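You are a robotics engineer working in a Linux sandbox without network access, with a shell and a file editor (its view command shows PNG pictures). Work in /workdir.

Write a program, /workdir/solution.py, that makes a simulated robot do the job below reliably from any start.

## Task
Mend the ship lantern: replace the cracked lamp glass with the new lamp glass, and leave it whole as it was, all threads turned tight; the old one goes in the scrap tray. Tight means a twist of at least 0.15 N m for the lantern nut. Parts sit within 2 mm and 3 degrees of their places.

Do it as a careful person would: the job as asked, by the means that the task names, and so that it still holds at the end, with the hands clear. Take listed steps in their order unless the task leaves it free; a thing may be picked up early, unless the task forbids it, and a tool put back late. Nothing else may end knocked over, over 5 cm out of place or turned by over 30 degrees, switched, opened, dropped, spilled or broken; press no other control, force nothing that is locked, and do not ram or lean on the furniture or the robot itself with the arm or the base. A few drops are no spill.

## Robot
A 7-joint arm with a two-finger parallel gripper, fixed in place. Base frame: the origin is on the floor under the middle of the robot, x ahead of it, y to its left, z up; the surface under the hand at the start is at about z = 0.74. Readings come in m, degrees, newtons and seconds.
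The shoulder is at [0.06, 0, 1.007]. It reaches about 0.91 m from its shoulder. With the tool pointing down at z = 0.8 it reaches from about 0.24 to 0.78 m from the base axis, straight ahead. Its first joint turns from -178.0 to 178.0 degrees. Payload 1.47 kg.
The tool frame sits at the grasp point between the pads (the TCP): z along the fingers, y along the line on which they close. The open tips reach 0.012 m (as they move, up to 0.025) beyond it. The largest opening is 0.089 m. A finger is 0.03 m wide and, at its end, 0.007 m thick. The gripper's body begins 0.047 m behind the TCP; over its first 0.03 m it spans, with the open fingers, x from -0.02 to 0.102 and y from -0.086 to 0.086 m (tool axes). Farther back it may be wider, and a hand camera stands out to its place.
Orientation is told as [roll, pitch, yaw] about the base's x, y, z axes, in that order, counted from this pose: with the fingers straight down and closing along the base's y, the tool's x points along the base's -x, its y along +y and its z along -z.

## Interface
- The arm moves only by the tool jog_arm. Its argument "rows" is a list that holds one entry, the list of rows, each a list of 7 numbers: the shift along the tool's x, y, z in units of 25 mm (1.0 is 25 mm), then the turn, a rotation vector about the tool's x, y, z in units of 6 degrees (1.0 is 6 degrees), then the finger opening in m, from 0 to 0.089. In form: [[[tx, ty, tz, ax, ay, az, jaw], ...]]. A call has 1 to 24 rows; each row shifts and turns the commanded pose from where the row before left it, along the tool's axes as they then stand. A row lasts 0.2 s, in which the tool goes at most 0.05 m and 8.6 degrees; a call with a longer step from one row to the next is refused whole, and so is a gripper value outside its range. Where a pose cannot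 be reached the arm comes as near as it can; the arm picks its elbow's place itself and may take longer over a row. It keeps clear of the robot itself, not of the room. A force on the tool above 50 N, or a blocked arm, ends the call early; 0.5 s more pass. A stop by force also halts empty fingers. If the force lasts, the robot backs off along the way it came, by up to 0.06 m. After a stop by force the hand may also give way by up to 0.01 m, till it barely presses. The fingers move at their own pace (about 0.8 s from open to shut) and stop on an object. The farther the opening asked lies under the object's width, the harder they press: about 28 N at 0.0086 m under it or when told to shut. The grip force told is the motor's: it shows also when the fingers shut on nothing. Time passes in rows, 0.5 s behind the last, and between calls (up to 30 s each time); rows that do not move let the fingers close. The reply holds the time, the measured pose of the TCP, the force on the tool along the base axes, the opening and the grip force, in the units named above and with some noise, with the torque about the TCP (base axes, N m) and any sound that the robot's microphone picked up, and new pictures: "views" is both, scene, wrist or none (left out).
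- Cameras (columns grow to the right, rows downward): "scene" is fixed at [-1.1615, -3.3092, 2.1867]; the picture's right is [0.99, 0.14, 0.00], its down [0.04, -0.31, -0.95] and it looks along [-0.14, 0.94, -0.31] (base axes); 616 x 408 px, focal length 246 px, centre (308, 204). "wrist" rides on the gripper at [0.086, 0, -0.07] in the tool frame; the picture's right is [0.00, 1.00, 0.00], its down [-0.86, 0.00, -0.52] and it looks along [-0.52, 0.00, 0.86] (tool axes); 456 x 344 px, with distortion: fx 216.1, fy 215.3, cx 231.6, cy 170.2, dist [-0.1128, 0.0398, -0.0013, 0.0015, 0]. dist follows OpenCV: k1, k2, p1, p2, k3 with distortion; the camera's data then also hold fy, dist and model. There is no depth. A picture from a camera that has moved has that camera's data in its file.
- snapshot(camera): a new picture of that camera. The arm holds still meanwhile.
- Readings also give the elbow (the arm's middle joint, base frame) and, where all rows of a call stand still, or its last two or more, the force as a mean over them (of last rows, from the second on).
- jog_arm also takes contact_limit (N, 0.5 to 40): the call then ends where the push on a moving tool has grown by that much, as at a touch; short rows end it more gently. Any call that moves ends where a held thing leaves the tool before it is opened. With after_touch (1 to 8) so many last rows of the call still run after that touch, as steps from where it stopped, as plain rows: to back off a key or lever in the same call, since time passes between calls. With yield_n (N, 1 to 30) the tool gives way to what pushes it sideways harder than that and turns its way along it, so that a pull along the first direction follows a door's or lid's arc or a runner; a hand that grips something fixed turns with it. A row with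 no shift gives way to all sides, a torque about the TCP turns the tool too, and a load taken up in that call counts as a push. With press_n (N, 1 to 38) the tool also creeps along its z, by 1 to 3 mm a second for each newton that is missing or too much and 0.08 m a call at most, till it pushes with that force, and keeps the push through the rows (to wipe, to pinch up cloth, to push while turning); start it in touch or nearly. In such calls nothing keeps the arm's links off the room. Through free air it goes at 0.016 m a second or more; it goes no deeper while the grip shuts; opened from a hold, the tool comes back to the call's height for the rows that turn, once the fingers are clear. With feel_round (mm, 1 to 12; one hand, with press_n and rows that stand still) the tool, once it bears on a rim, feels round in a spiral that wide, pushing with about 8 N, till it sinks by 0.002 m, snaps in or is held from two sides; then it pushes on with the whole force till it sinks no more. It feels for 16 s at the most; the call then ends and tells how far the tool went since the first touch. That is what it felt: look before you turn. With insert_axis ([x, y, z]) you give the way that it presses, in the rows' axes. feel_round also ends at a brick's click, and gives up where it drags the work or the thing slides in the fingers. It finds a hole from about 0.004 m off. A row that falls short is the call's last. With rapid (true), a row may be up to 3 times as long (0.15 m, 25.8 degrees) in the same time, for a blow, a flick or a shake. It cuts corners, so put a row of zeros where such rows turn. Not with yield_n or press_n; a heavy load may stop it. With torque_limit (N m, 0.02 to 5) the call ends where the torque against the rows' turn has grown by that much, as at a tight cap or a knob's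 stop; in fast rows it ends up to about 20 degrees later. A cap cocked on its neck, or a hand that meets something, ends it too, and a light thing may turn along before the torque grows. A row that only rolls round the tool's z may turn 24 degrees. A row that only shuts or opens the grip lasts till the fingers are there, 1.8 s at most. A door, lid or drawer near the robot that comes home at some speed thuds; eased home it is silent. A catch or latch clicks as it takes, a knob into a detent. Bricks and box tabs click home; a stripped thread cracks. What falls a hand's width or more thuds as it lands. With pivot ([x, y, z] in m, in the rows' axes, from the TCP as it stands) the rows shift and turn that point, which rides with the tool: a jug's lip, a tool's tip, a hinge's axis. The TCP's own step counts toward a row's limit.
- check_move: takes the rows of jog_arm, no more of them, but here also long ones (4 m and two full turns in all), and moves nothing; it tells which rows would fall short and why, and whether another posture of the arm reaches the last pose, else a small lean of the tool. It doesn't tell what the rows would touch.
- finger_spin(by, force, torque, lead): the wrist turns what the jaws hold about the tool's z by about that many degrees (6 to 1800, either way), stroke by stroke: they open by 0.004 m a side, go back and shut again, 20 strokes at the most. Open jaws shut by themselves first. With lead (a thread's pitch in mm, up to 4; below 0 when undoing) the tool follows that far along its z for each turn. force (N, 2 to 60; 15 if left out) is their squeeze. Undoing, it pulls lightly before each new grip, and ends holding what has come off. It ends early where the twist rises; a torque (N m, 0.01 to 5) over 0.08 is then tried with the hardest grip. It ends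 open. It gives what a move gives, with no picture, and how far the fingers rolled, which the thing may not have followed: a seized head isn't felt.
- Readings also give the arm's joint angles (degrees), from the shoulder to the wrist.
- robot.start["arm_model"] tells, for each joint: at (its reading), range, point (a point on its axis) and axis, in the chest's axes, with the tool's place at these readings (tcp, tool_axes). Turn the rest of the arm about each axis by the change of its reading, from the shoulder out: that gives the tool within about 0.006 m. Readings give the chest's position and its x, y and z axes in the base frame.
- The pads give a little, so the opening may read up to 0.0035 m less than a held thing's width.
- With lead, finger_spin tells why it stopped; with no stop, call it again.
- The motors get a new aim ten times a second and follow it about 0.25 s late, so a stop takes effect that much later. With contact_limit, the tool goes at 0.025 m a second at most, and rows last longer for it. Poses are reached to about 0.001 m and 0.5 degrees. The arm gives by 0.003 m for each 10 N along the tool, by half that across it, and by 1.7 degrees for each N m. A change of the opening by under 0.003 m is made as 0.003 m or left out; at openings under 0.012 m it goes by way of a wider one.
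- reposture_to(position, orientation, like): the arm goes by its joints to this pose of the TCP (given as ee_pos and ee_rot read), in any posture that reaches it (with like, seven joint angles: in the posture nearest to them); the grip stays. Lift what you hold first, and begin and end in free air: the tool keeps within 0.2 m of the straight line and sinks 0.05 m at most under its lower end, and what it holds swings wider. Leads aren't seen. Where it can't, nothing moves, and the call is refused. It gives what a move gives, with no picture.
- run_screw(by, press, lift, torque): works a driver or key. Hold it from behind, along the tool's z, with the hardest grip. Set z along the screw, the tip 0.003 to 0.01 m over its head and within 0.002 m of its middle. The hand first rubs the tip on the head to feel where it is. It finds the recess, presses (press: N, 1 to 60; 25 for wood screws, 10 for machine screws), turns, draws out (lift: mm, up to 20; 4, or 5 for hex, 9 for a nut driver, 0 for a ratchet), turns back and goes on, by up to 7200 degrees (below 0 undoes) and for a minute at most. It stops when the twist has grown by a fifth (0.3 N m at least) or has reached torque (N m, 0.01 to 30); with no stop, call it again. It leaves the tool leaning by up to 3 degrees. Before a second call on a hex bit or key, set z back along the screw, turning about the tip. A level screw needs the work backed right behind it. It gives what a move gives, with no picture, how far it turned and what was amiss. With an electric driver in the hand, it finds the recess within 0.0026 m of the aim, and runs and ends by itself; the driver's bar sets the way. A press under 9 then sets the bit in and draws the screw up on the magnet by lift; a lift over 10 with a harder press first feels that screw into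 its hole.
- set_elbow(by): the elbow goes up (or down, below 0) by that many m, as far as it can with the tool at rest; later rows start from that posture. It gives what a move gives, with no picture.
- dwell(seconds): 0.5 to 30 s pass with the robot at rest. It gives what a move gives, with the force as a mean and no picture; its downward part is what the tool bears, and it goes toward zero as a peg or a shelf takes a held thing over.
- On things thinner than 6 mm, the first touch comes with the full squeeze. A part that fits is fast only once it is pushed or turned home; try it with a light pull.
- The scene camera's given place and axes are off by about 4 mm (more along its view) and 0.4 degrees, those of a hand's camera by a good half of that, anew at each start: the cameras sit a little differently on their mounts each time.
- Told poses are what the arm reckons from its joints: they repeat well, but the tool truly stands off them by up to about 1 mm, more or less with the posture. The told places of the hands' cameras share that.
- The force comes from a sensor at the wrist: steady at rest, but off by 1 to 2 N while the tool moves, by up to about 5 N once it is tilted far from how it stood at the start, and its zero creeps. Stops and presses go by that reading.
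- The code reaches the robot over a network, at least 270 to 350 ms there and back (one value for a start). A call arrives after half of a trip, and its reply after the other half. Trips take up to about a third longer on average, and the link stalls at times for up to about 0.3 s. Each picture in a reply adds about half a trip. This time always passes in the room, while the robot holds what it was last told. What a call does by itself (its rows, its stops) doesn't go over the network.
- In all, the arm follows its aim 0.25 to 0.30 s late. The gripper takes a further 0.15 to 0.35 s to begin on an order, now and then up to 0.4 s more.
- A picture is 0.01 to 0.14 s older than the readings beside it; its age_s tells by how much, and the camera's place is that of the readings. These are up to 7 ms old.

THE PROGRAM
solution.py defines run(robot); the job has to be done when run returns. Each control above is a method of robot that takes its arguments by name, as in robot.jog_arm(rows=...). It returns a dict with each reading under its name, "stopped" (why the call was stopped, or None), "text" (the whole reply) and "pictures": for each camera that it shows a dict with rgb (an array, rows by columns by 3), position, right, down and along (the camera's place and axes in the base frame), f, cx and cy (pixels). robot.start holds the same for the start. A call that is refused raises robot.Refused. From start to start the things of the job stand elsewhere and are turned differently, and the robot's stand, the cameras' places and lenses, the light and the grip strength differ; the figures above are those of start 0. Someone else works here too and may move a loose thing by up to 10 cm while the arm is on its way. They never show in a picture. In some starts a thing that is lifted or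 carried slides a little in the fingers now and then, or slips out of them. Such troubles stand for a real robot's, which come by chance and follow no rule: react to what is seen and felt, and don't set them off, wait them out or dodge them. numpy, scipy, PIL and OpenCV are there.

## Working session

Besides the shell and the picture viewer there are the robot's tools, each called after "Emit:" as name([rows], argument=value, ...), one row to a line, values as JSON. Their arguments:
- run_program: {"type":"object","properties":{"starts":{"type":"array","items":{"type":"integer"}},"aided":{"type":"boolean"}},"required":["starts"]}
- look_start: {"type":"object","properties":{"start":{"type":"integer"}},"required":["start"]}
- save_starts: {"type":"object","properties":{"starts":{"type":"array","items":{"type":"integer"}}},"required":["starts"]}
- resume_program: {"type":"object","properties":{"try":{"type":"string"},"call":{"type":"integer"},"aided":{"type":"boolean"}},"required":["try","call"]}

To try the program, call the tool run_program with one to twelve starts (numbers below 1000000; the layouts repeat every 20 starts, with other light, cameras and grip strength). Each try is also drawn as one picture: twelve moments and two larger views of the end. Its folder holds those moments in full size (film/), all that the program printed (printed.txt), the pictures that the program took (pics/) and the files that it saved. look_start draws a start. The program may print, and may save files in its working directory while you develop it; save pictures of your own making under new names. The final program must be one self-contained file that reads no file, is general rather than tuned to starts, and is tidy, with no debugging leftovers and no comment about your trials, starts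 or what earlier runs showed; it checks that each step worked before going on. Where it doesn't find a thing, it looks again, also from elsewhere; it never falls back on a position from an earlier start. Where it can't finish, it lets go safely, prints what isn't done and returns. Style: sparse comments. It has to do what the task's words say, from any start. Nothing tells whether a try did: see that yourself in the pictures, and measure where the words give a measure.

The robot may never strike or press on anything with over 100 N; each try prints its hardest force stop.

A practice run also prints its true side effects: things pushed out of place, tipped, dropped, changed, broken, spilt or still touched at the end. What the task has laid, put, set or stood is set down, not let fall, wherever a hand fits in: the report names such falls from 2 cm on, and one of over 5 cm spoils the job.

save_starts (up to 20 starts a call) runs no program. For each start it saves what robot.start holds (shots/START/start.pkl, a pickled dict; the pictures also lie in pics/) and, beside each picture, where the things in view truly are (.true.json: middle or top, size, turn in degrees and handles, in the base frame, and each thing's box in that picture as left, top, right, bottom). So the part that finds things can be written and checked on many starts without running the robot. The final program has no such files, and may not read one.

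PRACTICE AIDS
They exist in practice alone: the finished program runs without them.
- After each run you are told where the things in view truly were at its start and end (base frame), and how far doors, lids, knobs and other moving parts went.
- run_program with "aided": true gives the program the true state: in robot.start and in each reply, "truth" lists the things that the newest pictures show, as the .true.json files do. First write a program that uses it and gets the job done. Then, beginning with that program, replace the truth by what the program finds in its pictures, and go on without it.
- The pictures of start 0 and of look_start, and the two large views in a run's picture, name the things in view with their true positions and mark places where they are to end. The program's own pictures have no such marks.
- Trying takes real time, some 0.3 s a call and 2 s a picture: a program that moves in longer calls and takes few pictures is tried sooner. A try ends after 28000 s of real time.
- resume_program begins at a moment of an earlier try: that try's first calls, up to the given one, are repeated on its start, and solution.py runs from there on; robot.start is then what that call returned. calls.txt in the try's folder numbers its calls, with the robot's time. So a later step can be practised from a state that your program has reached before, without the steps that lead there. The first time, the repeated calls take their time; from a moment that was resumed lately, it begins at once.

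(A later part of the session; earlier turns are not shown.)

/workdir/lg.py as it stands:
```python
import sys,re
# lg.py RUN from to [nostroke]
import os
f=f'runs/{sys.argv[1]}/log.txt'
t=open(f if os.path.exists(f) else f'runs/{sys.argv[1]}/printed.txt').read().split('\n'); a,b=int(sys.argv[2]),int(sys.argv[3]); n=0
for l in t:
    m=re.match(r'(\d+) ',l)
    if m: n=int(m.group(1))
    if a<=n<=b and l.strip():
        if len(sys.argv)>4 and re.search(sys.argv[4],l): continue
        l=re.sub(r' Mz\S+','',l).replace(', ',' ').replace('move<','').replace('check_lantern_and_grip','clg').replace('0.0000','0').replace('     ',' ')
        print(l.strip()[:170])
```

Emit:
run_program(starts=[102,105,107,109,111,112,116,104], aided=true)

```text
start 102: the program ran to its end; ended at 904 s after 395 calls; force stops 0; side effects: ship nut0 is still touched; picture: runs/024_start102/film.png
truly, at the start (base frame, m): ship lantern middle [0.411, -0.546, 0.799], turned -130.0 degrees; new lamp glass middle [0.557, -0.338, 0.777], turned 64.0 degrees; lantern hood middle [0.411, -0.546, 0.86], turned -130.0 degrees; cracked lamp glass middle [0.411, -0.546, 0.801], turned -130.0 degrees; scrap tray top [0.314, -0.705, 0.744], turned -151.0 degrees
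truly, at the end (base frame, m): ship lantern middle [0.411, -0.546, 0.799], turned -130.0 degrees; new lamp glass middle [0.557, -0.338, 0.777], turned 64.0 degrees; lantern hood middle [0.411, -0.546, 0.86], turned -130.0 degrees; lantern nut middle [0.365, -0.331, 0.763], turned 22.0 degrees; cracked lamp glass middle [0.411, -0.546, 0.801], turned -130.0 degrees; scrap tray top [0.314, -0.705, 0.744], turned -151.0 degrees; scrap tray middle [0.314, -0.705, 0.754], turned -151.0 degrees
--- drop a-16 r80 z36 call 44
EXAM pic 10 nut no true ([0.377, -0.586, 0.851], 0)
EXAM pic 13 nut (array([ 0.387, -0.472,  0.747]), 3) true ([0.388, -0.471, 0.747], 0)
SIDE GRASP call 61 off -10 lean 10
EXAM pic 16 nut (array([ 0.366, -0.332,  0.746]), 2) true ([0.366, -0.331, 0.747], 0)
lantern [-0.  0.] OK at 196.0
--- drop a77 r77 z36 call 87
EXAM pic 20 nut no true ([0.377, -0.586, 0.851], 0)
EXAM pic 23 nut (array([ 0.33 , -0.58 ,  0.746]), 1) true ([0.331, -0.58, 0.747], 0)
EXAM pic 26 nut (array([ 0.388, -0.327,  0.747]), 1) true ([0.388, -0.326, 0.747], 0)
lantern [-0.001 -0.   ] OK at 290.3
--- drop a71 r74 z46 call 130
EXAM pic 30 nut no true ([0.377, -0.586, 0.851], 0)
EXAM pic 33 nut (array([ 0.313, -0.581,  0.747]), 2) true ([0.313, -0.58, 0.747], 0)
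EXAM pic 36 nut (array([ 0.391, -0.328,  0.749]), 177) true ([0.391, -0.327, 0.747], 0)
EXAM pic 39 nut (array([ 0.386, -0.332,  0.751]), 90) true ([0.389, -0.329, 0.752], 90)
EXAM pic 42 nut (array([ 0.39 , -0.331,  0.746]), 178) true ([0.39, -0.33, 0.747], 180)
SIDE GRASP call 200 off 12 lean 38
EXAM pic 45 nut (array([ 0.384, -0.317,  0.751]), 90) true ([0.383, -0.318, 0.752], 90)
EXAM pic 48 nut (array([ 0.387, -0.328,  0.747]), 178) true None
SIDE GRASP call 235 off 12 lean 39
EXAM pic 51 nut (array([ 0.39 , -0.335,  0.751]), 90) true ([0.391, -0.335, 0.752], 90)
EXAM pic 54 nut (array([ 0.386, -0.325,  0.746]), 0) true ([0.387, -0.324, 0.747], 0)
lantern [0. 0.] OK at 629.6
--- drop a-16 r70 z46 call 278
EXAM pic 58 nut no true None
EXAM pic 61 nut (array([ 0.368, -0.446,  0.747]), 178) true None
SIDE GRASP call 294 off 12 lean 38
EXAM pic 64 nut (array([ 0.355, -0.356,  0.746]), 177) true ([0.356, -0.356, 0.747], 180)
SIDE GRASP call 312 off 13 lean 37
EXAM pic 68 nut (array([ 0.351, -0.345,  0.746]), 2) true ([0.351, -0.344, 0.747], 0)
lantern [ 0.    -0.001] OK at 763.6
--- drop a-89 r69 z116 call 339
EXAM pic 72 nut no true None
EXAM pic 75 nut (array([ 0.522, -0.477,  0.746]), 177) true None
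EXAM pic 78 nut (array([ 0.373, -0.331,  0.752]), 90) true ([0.374, -0.33, 0.752], 90)
EXAM pic 81 nut (array([ 0.365, -0.332,  0.746]), 1) true ([0.365, -0.332, 0.747], 0)
lantern [-0.  0.] OK at 889.0

start 105: the program ran to its end; ended at 1081 s after 466 calls; force stops 0; side effects: none; picture: runs/024_start105/film.png
truly, at the start (base frame, m): ship lantern middle [0.43, -0.568, 0.799], turned -159.0 degrees; new lamp glass middle [0.602, -0.319, 0.777], turned 55.0 degrees; lantern hood middle [0.43, -0.568, 0.86], turned -159.0 degrees; lantern nut middle [0.479, -0.549, 0.851], turned -159.0 degrees; lantern nut middle [0.38, -0.587, 0.851], turned -159.0 degrees; cracked lamp glass middle [0.43, -0.568, 0.801], turned -159.0 degrees; scrap tray top [0.238, -0.717, 0.744], turned -115.0 degrees
truly, at the end (base frame, m): ship lantern middle [0.429, -0.568, 0.799], turned -159.0 degrees; lantern hood middle [0.429, -0.568, 0.86], turned -159.0 degrees; lantern nut middle [0.479, -0.549, 0.851], turned -159.0 degrees; lantern nut middle [0.282, -0.518, 0.747], turned -57.0 degrees; cracked lamp glass middle [0.429, -0.568, 0.801], turned -159.0 degrees; scrap tray top [0.238, -0.717, 0.744], turned -115.0 degrees; scrap tray middle [0.238, -0.717, 0.754], turned -115.0 degrees
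ay([ 0.552, -0.489,  0.744]), 159) true None
EXAM pic 16 nut (array([ 0.246, -0.522,  0.745]), 178) true ([0.246, -0.522, 0.747], 180)
EXAM pic 19 nut (array([ 0.231, -0.526,  0.751]), 89) true ([0.228, -0.526, 0.752], 90)
EXAM pic 22 nut (array([ 0.24 , -0.507,  0.746]), 175) true ([0.24, -0.507, 0.747], 180)
EXAM pic 25 nut (array([ 0.245, -0.522,  0.744]), 13) true ([0.245, -0.523, 0.747], 180)
EXAM pic 28 nut (array([ 0.235, -0.527,  0.744]), 13) true ([0.235, -0.528, 0.747], 180)
EXAM pic 31 nut (array([ 0.234, -0.528,  0.747]), 176) true None
EXAM pic 34 nut (array([ 0.245, -0.509,  0.751]), 91) true ([0.245, -0.509, 0.752], 90)
EXAM pic 37 nut (array([ 0.24 , -0.507,  0.747]), 2) true ([0.24, -0.507, 0.747], 0)
lantern [-0.     0.001] OK at 474.9
--- drop a68 r86 z33 call 210
EXAM pic 41 nut no true ([0.479, -0.549, 0.851], 0)
EXAM pic 44 nut (array([ 0.345, -0.584,  0.746]), 1) true ([0.345, -0.584, 0.747], 0)
EXAM pic 47 nut (array([ 0.234, -0.526,  0.747]), 2) true ([0.234, -0.526, 0.747], 0)
lantern [-0.  0.] OK at 566.2
--- drop a-58 r84 z21 call 251
EXAM pic 51 nut no true ([0.479, -0.549, 0.851], 0)
EXAM pic 54 nut (array([ 0.465, -0.492,  0.746]), 1) true ([0.465, -0.492, 0.747], 0)
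EXAM pic 57 nut (array([ 0.233, -0.527,  0.746]), 2) true ([0.233, -0.527, 0.747], 0)
lantern [-0. -0.] OK at 665.5
--- drop a-90 r79 z76 call 294
EXAM pic 61 nut no true ([0.479, -0.549, 0.851], 0)
EXAM pic 64 nut (array([ 0.484, -0.491,  0.744]), 13) true ([0.484, -0.492, 0.747], 180)
EXAM pic 67 nut (array([ 0.233, -0.525,  0.747]), 177) true ([0.233, -0.525, 0.747], 180)
EXAM pic 70 nut (array([ 0.236, -0.526,  0.752]), 89) true ([0.233, -0.527, 0.752], 90)
EXAM pic 73 nut (array([ 0.242, -0.505,  0.744]), 11) true ([0.242, -0.506, 0.747], 180)
EXAM pic 76 nut (array([ 0.234, -0.526,  0.747]), 178) true None
SIDE GRASP call 381 off 12 lean 38
EXAM pic 79 nut (array([ 0.215, -0.507,  0.747]), 178) true ([0.215, -0.508, 0.747], 180)
SIDE GRASP call 399 off 12 lean 38
EXAM pic 82 nut (array([ 0.216, -0.513,  0.747]), 178) true ([0.216, -0.514, 0.747], 180)
SIDE GRASP call 417 off 12 lean 39
EXAM pic 85 nut (array([ 0.24 , -0.509,  0.751]), 90) true ([0.24, -0.509, 0.752], 90)
EXAM pic 88 nut (array([ 0.241, -0.505,  0.746]), 3) true ([0.241, -0.505, 0.747], 0)
lantern [ 0. -0.] OK at 1047.8
REAL SLIP nut call 460
stopped because it slipped out of the fingers; the cracked glass is not in the tray; the new glass is not fitted; the hood is not refitted; a nut is n

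start 107: the program ran to its end; ended at 713 s after 291 calls; force stops 0; side effects: none; picture: runs/024_start107/film.png
truly, at the start (base frame, m): ship lantern middle [0.473, -0.519, 0.799], turned -159.0 degrees; new lamp glass middle [0.657, -0.325, 0.777], turned 55.0 degrees; lantern hood middle [0.473, -0.519, 0.86], turned -159.0 degrees; lantern nut middle [0.522, -0.499, 0.851], turned -159.0 degrees; lantern nut middle [0.424, -0.538, 0.851], turned -159.0 degrees; cracked lamp glass middle [0.473, -0.519, 0.801], turned -159.0 degrees; scrap tray top [0.309, -0.734, 0.744], turned -154.0 degrees
truly, at the end (base frame, m): ship lantern middle [0.473, -0.519, 0.799], turned -159.0 degrees; new lamp glass middle [0.657, -0.325, 0.777], turned 55.0 degrees; lantern hood middle [0.473, -0.519, 0.86], turned -159.0 degrees; lantern nut middle [0.337, -0.489, 0.747], turned -94.0 degrees; cracked lamp glass middle [0.473, -0.519, 0.801], turned -159.0 degrees; scrap tray top [0.309, -0.734, 0.744], turned -154.0 degrees; scrap tray middle [0.309, -0.734, 0.754], turned -154.0 degrees
--- drop a-93 r77 z131 call 44
EXAM pic 10 nut no true ([0.522, -0.5, 0.851], 0)
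EXAM pic 13 nut (array([ 0.537, -0.473,  0.746]), 3) true ([0.537, -0.473, 0.747], 0)
DRAG call 63 lean 10
the fingers could not get at the nut
EXAM pic 15 nut no true ([0.522, -0.5, 0.851], 0)
EXAM pic 18 nut (array([ 0.539, -0.476,  0.746]), 3) true ([0.539, -0.476, 0.747], 0)
DRAG call 81 lean 10
the fingers could not get at the nut
EXAM pic 20 nut no true ([0.522, -0.5, 0.851], 0)
EXAM pic 23 nut (array([ 0.595, -0.495,  0.746]), 2) true ([0.596, -0.495, 0.747], 0)
EXAM pic 26 nut (array([ 0.293, -0.499,  0.747]), 1) true ([0.293, -0.499, 0.747], 0)
lantern [-0.001  0.001] OK at 295.9
--- drop a-74 r78 z36 call 124
EXAM pic 30 nut no true ([0.522, -0.5, 0.851], 0)
EXAM pic 33 nut (array([ 0.518, -0.454,  0.746]), 2) true ([0.519, -0.454, 0.747], 0)
DRAG call 144 lean 10
the fingers could not get at the nut
EXAM pic 35 nut no true ([0.522, -0.5, 0.851], 0)
EXAM pic 38 nut (array([ 0.519, -0.456,  0.747]), 2) true ([0.519, -0.455, 0.747], 0)
DRAG call 163 lean 10
the fingers could not get at the nut
EXAM pic 40 nut no true ([0.522, -0.5, 0.851], 0)
EXAM pic 43 nut (array([ 0.545, -0.444,  0.746]), 1) true ([0.545, -0.444, 0.747], 0)
EXAM pic 46 nut (array([ 0.293, -0.5  ,  0.746]), 2) true ([0.293, -0.5, 0.747], 0)
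lantern [-0.  0.] OK at 498.9
--- drop a84 r86 z33 call 206
EXAM pic 50 nut no true ([0.522, -0.5, 0.851], 0)
EXAM pic 53 nut (array([ 0.399, -0.564,  0.747]), 7) true ([0.399, -0.564, 0.747], 0)
EXAM pic 56 nut (array([ 0.291, -0.502,  0.747]), 2) true ([0.292, -0.502, 0.747], 0)
lantern [-0. -0.] OK at 589.8
--- drop a-8 r88 z21 call 248
EXAM pic 61 nut (array([ 0.425, -0.439,  0.746]), 1) true ([0.425, -0.439, 0.747], 0)
EXAM pic 64 nut (array([ 0.293, -0.499,  0.746]), 2) true ([0.293, -0.499, 0.747], 0)
lantern [0. 0.] OK at 680.0
REAL SLIP nut call 285
stopped because it slipped out of the fingers; the cracked glass is not in the tray; the new glass is not fitted; the hood is not refitted; a nut is n

start 109: the program ran to its end; ended at 129 s after 48 calls; force stops 0; side effects: none; picture: runs/024_start109/film.png
truly, at the start (base frame, m): ship lantern middle [0.423, -0.567, 0.799], turned -167.0 degrees; new lamp glass middle [0.606, -0.371, 0.777], turned 50.0 degrees; lantern hood middle [0.423, -0.567, 0.86], turned -167.0 degrees; lantern nut middle [0.475, -0.555, 0.851], turned -167.0 degrees; cracked lamp glass middle [0.423, -0.567, 0.801], turned -167.0 degrees; scrap tray top [0.293, -0.761, 0.744], turned -122.0 degrees
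truly, at the end (base frame, m): ship lantern middle [0.422, -0.567, 0.799], turned -167.0 degrees; new lamp glass middle [0.606, -0.371, 0.777], turned 50.0 degrees; lantern hood middle [0.422, -0.567, 0.86], turned -167.0 degrees; cracked lamp glass middle [0.422, -0.567, 0.801], turned -167.0 degrees; scrap tray middle [0.293, -0.761, 0.754], turned -122.0 degrees
REAL SLIP nut call 41
stopped because it slipped out of the fingers; the cracked glass is not in the tray; the new glass is not fitted; the hood is not refitted; a nut is n

start 111: the program ran to its end; ended at 131 s after 47 calls; force stops 0; side effects: none; picture: runs/024_start111/film.png
truly, at the start (base frame, m): ship lantern middle [0.467, -0.536, 0.799], turned -147.0 degrees; new lamp glass middle [0.628, -0.291, 0.777], turned 33.0 degrees; lantern hood middle [0.467, -0.536, 0.86], turned -147.0 degrees; lantern nut middle [0.511, -0.507, 0.851], turned -147.0 degrees; lantern nut middle [0.422, -0.565, 0.851], turned -147.0 degrees; cracked lamp glass middle [0.467, -0.536, 0.801], turned -147.0 degrees; scrap tray top [0.289, -0.717, 0.744], turned -142.0 degrees; scrap tray middle [0.289, -0.717, 0.754], turned -142.0 degrees
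truly, at the end (base frame, m): ship lantern middle [0.466, -0.536, 0.799], turned -147.0 degrees; new lamp glass middle [0.628, -0.291, 0.777], turned 33.0 degrees; lantern hood middle [0.466, -0.536, 0.86], turned -147.0 degrees; cracked lamp glass middle [0.467, -0.536, 0.801], turned -147.0 degrees; scrap tray top [0.289, -0.717, 0.744], turned -142.0 degrees; scrap tray middle [0.289, -0.717, 0.754], turned -142.0 degrees
REAL SLIP nut call 40
stopped because it slipped out of the fingers; the cracked glass is not in the tray; the new glass is not fitted; the hood is not refitted; a nut is n

start 112: the program ran to its end; ended at 601 s after 236 calls; force stops 0; side effects: none; picture: runs/024_start112/film.png
truly, at the start (base frame, m): ship lantern middle [0.447, -0.551, 0.799], turned -127.0 degrees; new lamp glass middle [0.587, -0.349, 0.777], turned 77.0 degrees; lantern hood middle [0.447, -0.551, 0.86], turned -127.0 degrees; lantern nut middle [0.478, -0.508, 0.851], turned -127.0 degrees; cracked lamp glass middle [0.447, -0.551, 0.801], turned -127.0 degrees; scrap tray top [0.269, -0.628, 0.744], turned -108.0 degrees
truly, at the end (base frame, m): ship lantern middle [0.447, -0.551, 0.799], turned -127.0 degrees; new lamp glass middle [0.587, -0.349, 0.777], turned 77.0 degrees; lantern hood middle [0.447, -0.551, 0.86], turned -127.0 degrees; lantern nut middle [0.496, -0.483, 0.747], turned -52.0 degrees; cracked lamp glass middle [0.447, -0.551, 0.801], turned -127.0 degrees; scrap tray top [0.269, -0.628, 0.744], turned -108.0 degrees; scrap tray middle [0.269, -0.628, 0.754], turned -108.0 degrees
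--- drop a-60 r86 z33 call 44
EXAM pic 10 nut (array([ 0.484, -0.476,  0.747]), 3) true ([0.484, -0.477, 0.747], 0)
DRAG call 57 lean 10
the fingers could not get at the nut
EXAM pic 12 nut no true ([0.415, -0.594, 0.851], 0)
EXAM pic 15 nut (array([ 0.486, -0.477,  0.745]), 1) true ([0.485, -0.478, 0.747], 0)
SIDE GRASP call 73 off -10 lean 10
EXAM pic 18 nut (array([ 0.424, -0.332,  0.746]), 1) true ([0.424, -0.332, 0.747], 0)
lantern [-0.  0.] OK at 223.8
--- drop a-84 r78 z48 call 98
EXAM pic 22 nut no true ([0.415, -0.594, 0.851], 0)
EXAM pic 25 nut (array([ 0.506, -0.498,  0.746]), 3) true ([0.505, -0.498, 0.747], 0)
DRAG call 117 lean 10
the fingers could not get at the nut
EXAM pic 27 nut no true ([0.415, -0.594, 0.851], 0)
EXAM pic 30 nut (array([ 0.544, -0.455,  0.745]), 1) true ([0.543, -0.456, 0.747], 0)
lantern [-0.  0.] OK at 323.2
--- drop a-68 r83 z48 call 140
EXAM pic 34 nut no true ([0.415, -0.594, 0.851], 0)
EXAM pic 37 nut (array([ 0.491, -0.482,  0.745]), 2) true ([0.49, -0.483, 0.747], 0)
DRAG call 159 lean 10
the fingers could not get at the nut
EXAM pic 39 nut no true ([0.415, -0.594, 0.851], 0)
EXAM pic 42 nut (array([ 0.491, -0.484,  0.745]), 3) true ([0.491, -0.484, 0.747], 0)
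DRAG call 179 lean 10
the fingers could not get at the nut
EXAM pic 44 nut no true ([0.415, -0.594, 0.851], 0)
EXAM pic 47 nut (array([ 0.492, -0.486,  0.746]), 1) true ([0.492, -0.487, 0.747], 0)
DRAG call 198 lean 21
the fingers could not get at the nut
EXAM pic 49 nut no true ([0.415, -0.594, 0.851], 0)
EXAM pic 52 nut (array([ 0.494, -0.487,  0.745]), 3) true ([0.493, -0.488, 0.747], 0)
DRAG call 218 lean 21
the fingers could not get at the nut
EXAM pic 54 nut no true ([0.415, -0.594, 0.851], 0)
EXAM pic 57 nut (array([ 0.494, -0.488,  0.745]), 2) true ([0.494, -0.489, 0.747], 0)
DRAG call 236 lean 10
the fingers could not get at the nut
FAILED

start 116: the program ran to its end; ended at 1343 s after 575 calls; force stops 0; side effects: none; picture: runs/024_start116/film.png
truly, at the start (base frame, m): ship lantern middle [0.466, -0.528, 0.799], turned -151.0 degrees; new lamp glass middle [0.618, -0.4, 0.777], turned 67.0 degrees; lantern hood middle [0.466, -0.528, 0.86], turned -151.0 degrees; lantern nut middle [0.513, -0.503, 0.851], turned -151.0 degrees; lantern nut middle [0.42, -0.554, 0.851], turned -151.0 degrees; cracked lamp glass middle [0.466, -0.528, 0.801], turned -151.0 degrees; scrap tray top [0.316, -0.737, 0.744], turned -129.0 degrees
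truly, at the end (base frame, m): ship lantern middle [0.466, -0.528, 0.799], turned -151.0 degrees; new lamp glass middle [0.618, -0.4, 0.777], turned 67.0 degrees; lantern hood middle [0.466, -0.528, 0.86], turned -151.0 degrees; lantern nut middle [0.285, -0.487, 0.752], turned -64.0 degrees; cracked lamp glass middle [0.466, -0.528, 0.801], turned -151.0 degrees; scrap tray top [0.316, -0.737, 0.744], turned -129.0 degrees; scrap tray middle [0.316, -0.737, 0.754], turned -129.0 degrees
 true ([0.512, -0.502, 0.851], 0)
EXAM pic 33 nut (array([ 0.317, -0.555,  0.748]), 178) true ([0.317, -0.554, 0.747], 0)
EXAM pic 36 nut (array([ 0.288, -0.491,  0.751]), 90) true ([0.288, -0.491, 0.752], 90)
EXAM pic 39 nut (array([ 0.296, -0.469,  0.746]), 3) true ([0.296, -0.468, 0.747], 0)
lantern [-0.  0.] OK at 422.8
--- drop a45 r80 z36 call 187
EXAM pic 43 nut no true ([0.512, -0.502, 0.851], 0)
EXAM pic 46 nut (array([ 0.389, -0.512,  0.746]), 1) true ([0.389, -0.512, 0.747], 0)
SIDE GRASP call 203 off -10 lean 10
EXAM pic 49 nut (array([ 0.29 , -0.511,  0.746]), 1) true ([0.289, -0.51, 0.747], 0)
lantern [-0. -0.] OK at 515.3
--- drop a27 r69 z46 call 228
EXAM pic 53 nut no true ([0.512, -0.502, 0.851], 0)
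EXAM pic 56 nut (array([ 0.348, -0.532,  0.751]), 89) true ([0.349, -0.53, 0.752], 90)
EXAM pic 59 nut (array([ 0.29 , -0.497,  0.746]), 176) true None
SIDE GRASP call 264 off 13 lean 37
EXAM pic 62 nut (array([ 0.31 , -0.481,  0.747]), 177) true None
SIDE GRASP call 283 off 13 lean 39
EXAM pic 65 nut (array([ 0.299, -0.499,  0.751]), 90) true ([0.297, -0.501, 0.752], 90)
EXAM pic 68 nut (array([ 0.298, -0.473,  0.747]), 174) true ([0.297, -0.473, 0.747], 180)
EXAM pic 71 nut (array([ 0.29 , -0.492,  0.751]), 90) true ([0.288, -0.493, 0.752], 90)
EXAM pic 74 nut (array([ 0.3  , -0.472,  0.747]), 173) true ([0.3, -0.472, 0.747], 180)
EXAM pic 77 nut (array([ 0.292, -0.495,  0.75 ]), 90) true ([0.289, -0.496, 0.752], 90)
EXAM pic 80 nut (array([ 0.298, -0.471,  0.747]), 174) true ([0.297, -0.472, 0.747], 180)
EXAM pic 83 nut (array([ 0.287, -0.489,  0.751]), 90) true ([0.285, -0.49, 0.752], 90)
EXAM pic 86 nut (array([ 0.298, -0.471,  0.747]), 174) true ([0.298, -0.471, 0.747], 180)
EXAM pic 89 nut (array([ 0.288, -0.486,  0.751]), 90) true ([0.285, -0.487, 0.752], 90)
EXAM pic 92 nut (array([ 0.297, -0.472,  0.747]), 175) true ([0.296, -0.473, 0.747], 180)
EXAM pic 95 nut (array([ 0.287, -0.488,  0.75 ]), 90) true ([0.284, -0.489, 0.752], 90)
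EXAM pic 98 nut (array([ 0.296, -0.473,  0.747]), 172) true ([0.295, -0.473, 0.747], 180)
EXAM pic 101 nut (array([ 0.29 , -0.493,  0.75 ]), 90) true ([0.287, -0.494, 0.752], 90)
EXAM pic 104 nut (array([ 0.295, -0.472,  0.747]), 175) true ([0.295, -0.472, 0.747], 180)
EXAM pic 107 nut (array([ 0.288, -0.486,  0.751]), 90) true ([0.285, -0.487, 0.752], 90)
EXAM pic 110 nut (array([ 0.294, -0.47 ,  0.747]), 174) true ([0.294, -0.47, 0.747], 180)
lantern [0. 0.] OK at 1338.1
pick the nut is not where it was

start 104: the program ran to its end; ended at 628 s after 266 calls; force stops 0; side effects: ship nut0 is still touched; picture: runs/024_start104/film.png
truly, at the start (base frame, m): ship lantern middle [0.475, -0.515, 0.799], turned -109.0 degrees; new lamp glass middle [0.657, -0.368, 0.777], turned 59.0 degrees; lantern hood middle [0.475, -0.515, 0.86], turned -109.0 degrees; lantern nut middle [0.493, -0.465, 0.851], turned -109.0 degrees; cracked lamp glass middle [0.475, -0.515, 0.801], turned -109.0 degrees; scrap tray top [0.237, -0.67, 0.744], turned -156.0 degrees
truly, at the end (base frame, m): ship lantern middle [0.475, -0.515, 0.799], turned -110.0 degrees; new lamp glass middle [0.657, -0.368, 0.777], turned 59.0 degrees; lantern hood middle [0.475, -0.515, 0.86], turned -110.0 degrees; lantern nut middle [0.456, -0.338, 0.763], turned -16.0 degrees; cracked lamp glass middle [0.475, -0.515, 0.801], turned -110.0 degrees; scrap tray top [0.237, -0.67, 0.744], turned -156.0 degrees; scrap tray middle [0.237, -0.67, 0.754], turned -156.0 degrees
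--- drop a-61 r85 z33 call 44
EXAM pic 10 nut no true ([0.457, -0.565, 0.851], 0)
EXAM pic 13 nut (array([ 0.508, -0.434,  0.746]), 2) true ([0.508, -0.435, 0.747], 0)
EXAM pic 16 nut (array([ 0.476, -0.315,  0.746]), 0) true ([0.476, -0.316, 0.747], 0)
lantern [-0.  0.] OK at 190.1
--- drop a-26 r85 z21 call 85
EXAM pic 20 nut no true ([0.457, -0.565, 0.851], 0)
EXAM pic 23 nut (array([ 0.462, -0.433,  0.746]), 1) true ([0.462, -0.434, 0.747], 0)
SIDE GRASP call 102 off -10 lean 10
EXAM pic 26 nut (array([ 0.476, -0.317,  0.747]), 2) true ([0.476, -0.317, 0.747], 0)
lantern [-0. -0.] OK at 286.4
--- drop a-53 r78 z76 call 127
EXAM pic 30 nut (array([ 0.498, -0.436,  0.747]), 5) true ([0.499, -0.436, 0.747], 0)
DRAG call 140 lean 10
the fingers could not get at the nut
EXAM pic 32 nut no true ([0.457, -0.565, 0.851], 0)
EXAM pic 35 nut (array([ 0.478, -0.381,  0.746]), 1) true ([0.478, -0.381, 0.747], 0)
lantern [-0.  0.] OK at 370.9
--- drop a47 r66 z46 call 164
EXAM pic 39 nut no true ([0.457, -0.565, 0.851], 0)
EXAM pic 42 nut (array([ 0.398, -0.537,  0.746]), 2) true ([0.398, -0.537, 0.747], 0)
SIDE GRASP call 181 off -10 lean 10
the fingers did not close on it
EXAM pic 44 nut no true ([0.457, -0.565, 0.851], 0)
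EXAM pic 47 nut (array([ 0.365, -0.493,  0.746]), 1) true ([0.366, -0.493, 0.747], 0)
lantern [0. 0.] OK at 474.9
--- drop a-79 r78 z46 call 209
EXAM pic 51 nut no true ([0.457, -0.565, 0.851], 0)
EXAM pic 54 nut (array([ 0.529, -0.42 ,  0.746]), 179) true ([0.53, -0.421, 0.747], 180)
SIDE GRASP call 225 off 13 lean 40
EXAM pic 57 nut (array([ 0.467, -0.343,  0.75 ]), 91) true ([0.467, -0.344, 0.752], 90)
EXAM pic 60 nut (array([ 0.456, -0.337,  0.746]), 3) true ([0.456, -0.337, 0.747], 0)
lantern [-0. -0.] OK at 612.4
```

```bash
cd /workdir && python3 lg.py 024_start109 36 48; python3 lg.py 024_start111 36 47; python3 lg.py 023_start109 36 44;  python3 t_e.py 024_start116 | cut -c1-220
```

```text
36 101s swing_back<unscrew<SCENARIO [0.3725 -0.5801 0.8807] [0.0 -0.2 -39.4] F[0.3 -0.1 -0.5] w0.0347/0 J[-28 58 -61 68 50 80 135]
37 102s rest<unscrew<SCENARIO [0.3723 -0.5793 0.8804] [0.1 -0.1 -39.1] F[0.1 0.1 -0.5] w0.0347/0 J[-28 58 -61 68 50 80 135]
38 107s stroke<unscrew<SCENARIO [0.3716 -0.5799 0.8813] [-0.1 0.0 -83.8] F[-2.3 -0.4 -0.1] w0.0231/27 J[-55 43 -11 70 8 68 -162]
39 108s rise<unscrew<SCENARIO [0.3719 -0.5798 0.8836] [-0.1 0.1 -83.8] F[-2.4 -1.3 -1.6] w0.0231/27 J[-55 43 -11 70 8 68 -162]
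40 110s rest<unscrew<SCENARIO [0.372 -0.5798 0.8836] [-0.1 0.1 -83.8] F[-2.3 -1.5 -1.6] w0.0231/28 J[-55 43 -11 70 8 68 -162]
REAL SLIP nut call 41
41 112s rise<SCENARIO [0.3726 -0.5795 0.8975] [0.1 0.1 -84.1] F[0.6 -0.1 -0.4] w0.0129/0 J[-55 42 -11 68 8 70 -162] stopped in row 4: the held thing left the tool; the co
42 117s travel<carry_over<park [0.2452 -0.567 0.7902] [0.1 0.0 109.7] F[-0.1 0.4 0.0] w0.0129/0 J[-40 44 -40 95 34 54 -22]
43 118s travel<carry_over<park [0.2443 -0.5671 0.7859] [0.0 0.0 108.0] F[0.2 0.1 -0.4] w0.0129/0 J[-40 45 -40 95 34 53 -21]
44 122s feel_down<set_down<park [0.2446 -0.5673 0.7655] [0.0 0.0 108.0] F[0.1 0.4 0.0] w0.0129/0 J[-41 47 -38 95 35 51 -21] TOUCH
45 123s open<let_go<set_down [0.2446 -0.5673 0.7654] [0.0 0.0 108.0] F[0.0 0.0 -0.5] w0.0347/0 J[-41 47 -38 95 35 51 -21]
46 125s rise<set_down<park [0.2447 -0.5671 0.8] [0.0 0.0 108.0] F[0.3 0.4 -0.5] w0.0347/0 J[-40 43 -40 94 33 55 -20]
47 126s open<give_up [0.2449 -0.5672 0.8005] [-0.1 0.0 108.0] F[0.1 0.3 -0.4] w0.0490/0 J[-40 43 -40 94 33 55 -20]
48 129s rise<give_up [0.2448 -0.5674 0.8609] [-0.1 0.0 108.0] F[-0.3 0.3 -0.6] w0.0490/0 J[-38 38 -43 92 29 61 -17]
stopped because it slipped out of the fingers; the cracked glass is not in the tray; the new glass is not fitted; the hood is not refitted; a nut is not tightened; a nut 
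36 104s rest<unscrew<SCENARIO [0.4229 -0.5649 0.88] [0.0 -0.2 -34.7] F[-0.1 -0.2 -0.1] w0.0349/0 J[-39 50 -32 64 25 72 146]
37 108s stroke<unscrew<SCENARIO [0.4226 -0.5653 0.8812] [-0.2 -0.1 -79.6] F[-0.4 -0.8 0.0] w0.0230/27 J[-70 48 22 64 -18 72 -150]
38 110s rise<unscrew<SCENARIO [0.4228 -0.5653 0.8837] [-0.2 0.0 -79.7] F[-0.1 -0.1 -0.6] w0.0230/28 J[-70 48 22 63 -18 72 -150]
39 111s rest<unscrew<SCENARIO [0.4226 -0.5654 0.8836] [-0.2 0.0 -79.7] F[-0.1 -0.2 -0.6] w0.0230/27 J[-70 48 22 63 -18 72 -150]
REAL SLIP nut call 40
40 113s rise<SCENARIO [0.423 -0.5651 0.8971] [-0.2 0.0 -79.7] F[-0.2 0.1 -0.1] w0.0128/0 J[-70 48 22 62 -17 74 -150] stopped in row 4: the held thing left the tool; the c
41 119s travel<carry_over<park [0.2737 -0.519 0.7861] [0.1 0.2 119.7] F[-0.3 0.1 0.1] w0.0128/0 J[-61 31 -8 106 6 43 -11]
42 120s travel<carry_over<park [0.2684 -0.5152 0.7856] [0.1 0.1 112.1] F[0.1 -0.4 -0.2] w0.0128/0 J[-60 30 -9 108 7 42 -5]
43 124s feel_down<set_down<park [0.2679 -0.5159 0.7652] [0.1 0.0 112.1] F[-0.2 0.0 0.4] w0.0125/0 J[-60 33 -9 108 7 40 -5] TOUCH
44 125s open<let_go<set_down [0.2679 -0.5159 0.7651] [0.1 0.0 112.1] F[-0.1 -0.1 0.1] w0.0346/0 J[-60 33 -9 108 7 40 -5]
45 127s rise<set_down<park [0.2679 -0.5153 0.8004] [0.1 0.1 112.1] F[0.0 -0.1 0.2] w0.0346/0 J[-59 29 -10 108 7 44 -4]
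46 128s open<give_up [0.2678 -0.5154 0.8004] [0.1 0.1 112.1] F[0.0 -0.1 -0.1] w0.0483/0 J[-59 29 -10 108 7 44 -4]
47 130s rise<give_up [0.2679 -0.5154 0.8602] [0.1 0.1 112.1] F[-0.1 -0.1 -0.1] w0.0483/0 J[-58 23 -11 105 5 52 -4]
stopped because it slipped out of the fingers; the cracked glass is not in the tray; the new glass is not fitted; the hood is not refitted; a nut is not tightened; a nut 
36 101s swing_back<unscrew<SCENARIO [0.3729 -0.5794 0.8805] [-0.1 -0.2 -39.3] F[0.3 0.3 -0.4] w0.0347/0 J[-28 58 -61 68 49 79 136]
37 103s rest<unscrew<SCENARIO [0.3727 -0.5792 0.8801] [-0.1 -0.1 -39.0] F[-0.1 0.2 -0.7] w0.0347/0 J[-29 58 -60 68 49 79 135]
38 107s stroke<unscrew<SCENARIO [0.3715 -0.5801 0.8812] [-0.2 -0.1 -83.9] F[-2.9 -1.4 -0.9] w0.0231/27 J[-56 43 -10 70 7 68 -161]
39 108s rise<unscrew<SCENARIO [0.372 -0.58 0.8828] [-0.2 -0.1 -83.9] F[-2.6 -1.9 -1.9] w0.0231/27 J[-56 43 -10 70 7 68 -161]
40 110s rest<unscrew<SCENARIO [0.372 -0.58 0.8828] [-0.2 -0.1 -83.9] F[-2.8 -1.8 -2.0] w0.0231/28 J[-56 43 -10 70 7 68 -161]
41 112s rise<SCENARIO [0.3728 -0.5798 0.8971] [0.0 0.0 -84.2] F[0.4 -0.1 -1.0] w0.0231/28 J[-56 42 -10 68 7 70 -161]
42 PIC 8 SCENARIO [0.3726 -0.5797 0.8969] w0.0231 F[0.1 0.1 -1.1]
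TRUE ship lantern[0.422 -0.567 0.799] y-167 t0; hood[0.422 -0.567 0.86] y-167 t0; nut[0.474 -0.555 0.851] y-167 t0; nut[0.372 -0.579 0.874] y-107 t0; cracked[0.422 -0.567
fit check_grip<SCENARIO n1 r12 (0.3726 -0.5792 0.8662 y-84.2 t0.9) d(-0.0 0.1 -1.2) share 0.89
fit check_grip<SCENARIO n1 r12 (0.3726 -0.5786 0.8667 y-84.2 t0.2) d(-0.1 0.6 0.5) share 0.86
inhand [ 1.1  0.1 30.2] tilt 0.2
43 116s travel<SCENARIO [0.3829 -0.5021 0.8149] [0.2 0.1 -89.9] F[0.0 0.2 -0.6] w0.0231/27 J[-48 35 -11 95 8 51 -153]
44 117s open<let_go<SCENARIO [0.3831 -0.5018 0.815] [0.2 0.1 -89.9] F[-0.2 0.0 -0.3] w0.0343/0 J[-48 35 -11 95 8 51 -153]
--- drop a-0 r78 z46 call 44
024_start116 10 nut true ([0.512, -0.502, 0.851], 0) -> False | t4 g71.0 m0.00; t90 g70.6 m0.00; t178 g69.8 m0.00; t86 g57.0 m0.00; t56 g59.4 m-0.00
024_start116 13 nut true ([0.391, -0.504, 0.747], 0) -> (array([ 0.392, -0.504,  0.746]), 2) | t1 g-1.0 m0.78; t177 g1.5 m0.67; t117 g-3.9 m0.58; t59 g-3.7 m0.57; t81 g-3.5 m0.56
024_start116 16 nut true ([0.287, -0.51, 0.747], 0) -> (array([ 0.288, -0.511,  0.746]), 3) | t2 g-0.9 m0.82; t176 g1.4 m0.79; t124 g-2.9 m0.69; t54 g-3.5 m0.66; t66 g-4.5 m0.55
024_start116 20 nut true ([0.512, -0.502, 0.851], 0) -> False | t83 g83.4 m0.00; t90 g55.2 m0.00; t2 g68.8 m0.00; t98 g54.0 m0.00; t75 g54.4 m0.00
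024_start116 23 nut true ([0.384, -0.534, 0.747], 0) -> (array([ 0.384, -0.534,  0.746]), 2) | t1 g-1.3 m0.78; t173 g0.7 m0.68; t123 g-4.5 m0.62; t57 g-4.2 m0.60; t96 g0.9 m0.51
024_start116 26 nut true ([0.288, -0.489, 0.747], 0) -> (array([ 0.289, -0.489,  0.746]), 3) | t2 g-1.1 m0.81; t176 g1.2 m0.78; t125 g-4.1 m0.65; t57 g-4.4 m0.61; t117 g-2.8 m0.56
024_start116 30 nut true ([0.512, -0.502, 0.851], 0) -> False | t116 g64.2 m-0.00; t68 g59.7 m-0.00; t94 g80.2 m-0.00; t79 g81.2 m-0.00; t163 g75.7 m-0.00
024_start116 33 nut true ([0.317, -0.554, 0.747], 0) -> (array([ 0.317, -0.555,  0.748]), 178) | t2 g-1.9 m0.83; t177 g0.7 m0.77; t123 g-4.3 m0.67; t56 g-5.0 m0.65; t120 g-4.0 m0.57
024_start116 36 nut true ([0.288, -0.491, 0.752], 90) -> (array([ 0.288, -0.491,  0.751]), 90) | t90 g-1.0 m0.69; t39 g0.7 m0.39; t164 g1.6 m0.39; t97 g-2.1 m0.36; t78 g-0.4 m0.36
024_start116 39 nut true ([0.296, -0.468, 0.747], 0) -> (array([ 0.296, -0.469,  0.746]), 3) | t2 g-1.2 m0.82; t177 g1.1 m0.80; t126 g-3.7 m0.67; t53 g-4.2 m0.66; t96 g0.5 m0.56
024_start116 43 nut true ([0.512, -0.502, 0.851], 0) -> False | t9 g69.9 m0.00; t90 g71.1 m0.00; t94 g61.3 m0.00; t180 g71.3 m0.00
024_start116 46 nut true ([0.389, -0.512, 0.747], 0) -> (array([ 0.389, -0.512,  0.746]), 1) | t0 g-1.0 m0.78; t174 g1.0 m0.67; t118 g-4.1 m0.58; t59 g-3.9 m0.57; t91 g-0.5 m0.50
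024_start116 49 nut true ([0.289, -0.51, 0.747], 0) -> (array([ 0.29 , -0.511,  0.746]), 1) | t1 g-0.9 m0.83; t178 g1.5 m0.80; t125 g-4.4 m0.68; t55 g-4.3 m0.65; t79 g-1.8 m0.58
024_start116 53 nut true ([0.512, -0.502, 0.851], 0) -> False | t90 g85.3 m0.00; t81 g80.5 m-0.00; t101 g80.2 m0.00; t94 g78.9 m-0.00; t74 g79.3 m0.00
024_start116 56 nut true ([0.349, -0.53, 0.752], 90) -> (array([ 0.348, -0.532,  0.751]), 89) | t89 g-1.2 m0.65; t134 g-2.0 m0.43; t121 g-2.6 m0.32; t41 g0.4 m0.31; t59 g-1.1 m0.30
024_start116 59 nut true None -> (array([ 0.29 , -0.497,  0.746]), 176) | t175 g-1.5 m0.70; t2 g-3.3 m0.66; t121 g-8.0 m0.57; t55 g-7.1 m0.56; t80 g-5.0 m0.55
024_start116 62 nut true None -> (array([ 0.31 , -0.481,  0.747]), 177) | t176 g-1.1 m0.65; t3 g-3.2 m0.62; t92 g-3.1 m0.54; t56 g-7.3 m0.53; t117 g-7.1 m0.52
024_start116 65 nut true ([0.297, -0.501, 0.752], 90) -> (array([ 0.299, -0.499,  0.751]), 90) | t89 g-1.3 m0.76; t131 g2.6 m0.53; t13 g-0.6 m0.37; t94 g-0.4 m0.35; t54 g-3.1 m0.35
024_start116 68 nut true ([0.297, -0.473, 0.747], 180) -> (array([ 0.298, -0.473,  0.747]), 174) | t173 g-1.1 m0.64; t5 g-2.9 m0.62; t55 g-5.6 m0.56; t92 g-2.5 m0.52; t81 g-4.1 m0.52
024_start116 71 nut true ([0.288, -0.493, 0.752], 90) -> (array([ 0.29 , -0.492,  0.751]), 90) | t89 g-1.1 m0.74; t136 g-3.4 m0.43; t54 g0.7 m0.35; t10 g-3.2 m0.31; t128 g-4.0 m0.31
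024_start116 74 nut true ([0.3, -0.472, 0.747], 180) -> (array([ 0.3  , -0.472,  0.747]), 173) | t173 g-1.2 m0.65; t10 g-3.3 m0.57; t99 g-5.4 m0.56; t85 g-6.6 m0.53; t92 g-2.8 m0.53
024_start116 77 nut true ([0.289, -0.496, 0.752], 90) -> (array([ 0.292, -0.495,  0.75 ]), 90) | t90 g-1.5 m0.73; t86 g-1.5 m0.50; t134 g-4.5 m0.46; t54 g0.8 m0.33; t128 g-3.9 m0.33
024_start116 80 nut true ([0.297, -0.472, 0.747], 180) -> (array([ 0.298, -0.471,  0.747]), 174) | t173 g-1.7 m0.58; t6 g-3.7 m0.57; t78 g-5.5 m0.56; t73 g-7.3 m0.49; t56 g-6.1 m0.49
024_start116 83 nut true ([0.285, -0.49, 0.752], 90) -> (array([ 0.287, -0.489,  0.751]), 90) | t90 g-0.3 m0.73; t164 g1.0 m0.36; t14 g-0.4 m0.33; t130 g-2.1 m0.33; t51 g-0.9 m0.30
024_start116 86 nut true ([0.298, -0.471, 0.747], 180) -> (array([ 0.298, -0.471,  0.747]), 174) | t173 g-1.0 m0.65; t4 g-2.8 m0.58; t102 g-5.9 m0.56; t79 g-6.4 m0.53; t91 g-2.5 m0.52
024_start116 89 nut true ([0.285, -0.487, 0.752], 90) -> (array([ 0.288, -0.486,  0.751]), 90) | t90 g-0.9 m0.72; t136 g-4.5 m0.44; t93 g-1.7 m0.37; t85 g-1.9 m0.34; t125 g-3.4 m0.33
024_start116 92 nut true ([0.296, -0.473, 0.747], 180) -> (array([ 0.297, -0.472,  0.747]), 175) | t175 g-0.9 m0.60; t5 g-2.9 m0.57; t92 g-2.8 m0.51; t100 g-6.2 m0.50; t98 g-4.3 m0.49
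024_start116 95 nut true ([0.284, -0.489, 0.752], 90) -> (array([ 0.287, -0.488,  0.75 ]), 90) | t90 g-1.4 m0.73; t134 g-5.0 m0.48; t94 g-1.9 m0.36; t126 g-5.3 m0.34; t12 g-4.6 m0.32
024_start116 98 nut true ([0.295, -0.473, 0.747], 180) -> (array([ 0.296, -0.473,  0.747]), 172) | t171 g-1.6 m0.62; t9 g-3.3 m0.56; t78 g-5.9 m0.53; t98 g-3.9 m0.51; t86 g-6.5 m0.51
024_start116 101 nut true ([0.287, -0.494, 0.752], 90) -> (array([ 0.29 , -0.493,  0.75 ]), 90) | t89 g-1.4 m0.75; t131 g2.2 m0.53; t49 g-1.4 m0.32; t14 g-2.0 m0.32
024_start116 104 nut true ([0.295, -0.472, 0.747], 180) -> (array([ 0.295, -0.472,  0.747]), 175) | t175 g-1.0 m0.65; t5 g-3.2 m0.59; t79 g-4.5 m0.58; t101 g-6.0 m0.55; t56 g-6.7 m0.55
024_start116 107 nut true ([0.285, -0.487, 0.752], 90) -> (array([ 0.288, -0.486,  0.751]), 90) | t90 g-1.1 m0.72; t136 g-4.1 m0.48; t85 g-1.4 m0.42; t129 g-4.4 m0.33; t14 g-1.4 m0.33
024_start116 110 nut true ([0.294, -0.47, 0.747], 180) -> (array([ 0.294, -0.47 ,  0.747]), 174) | t173 g-1.5 m0.57; t7 g-3.4 m0.57; t55 g-7.3 m0.53; t99 g-5.2 m0.50; t88 g-5.6 m0.49
```

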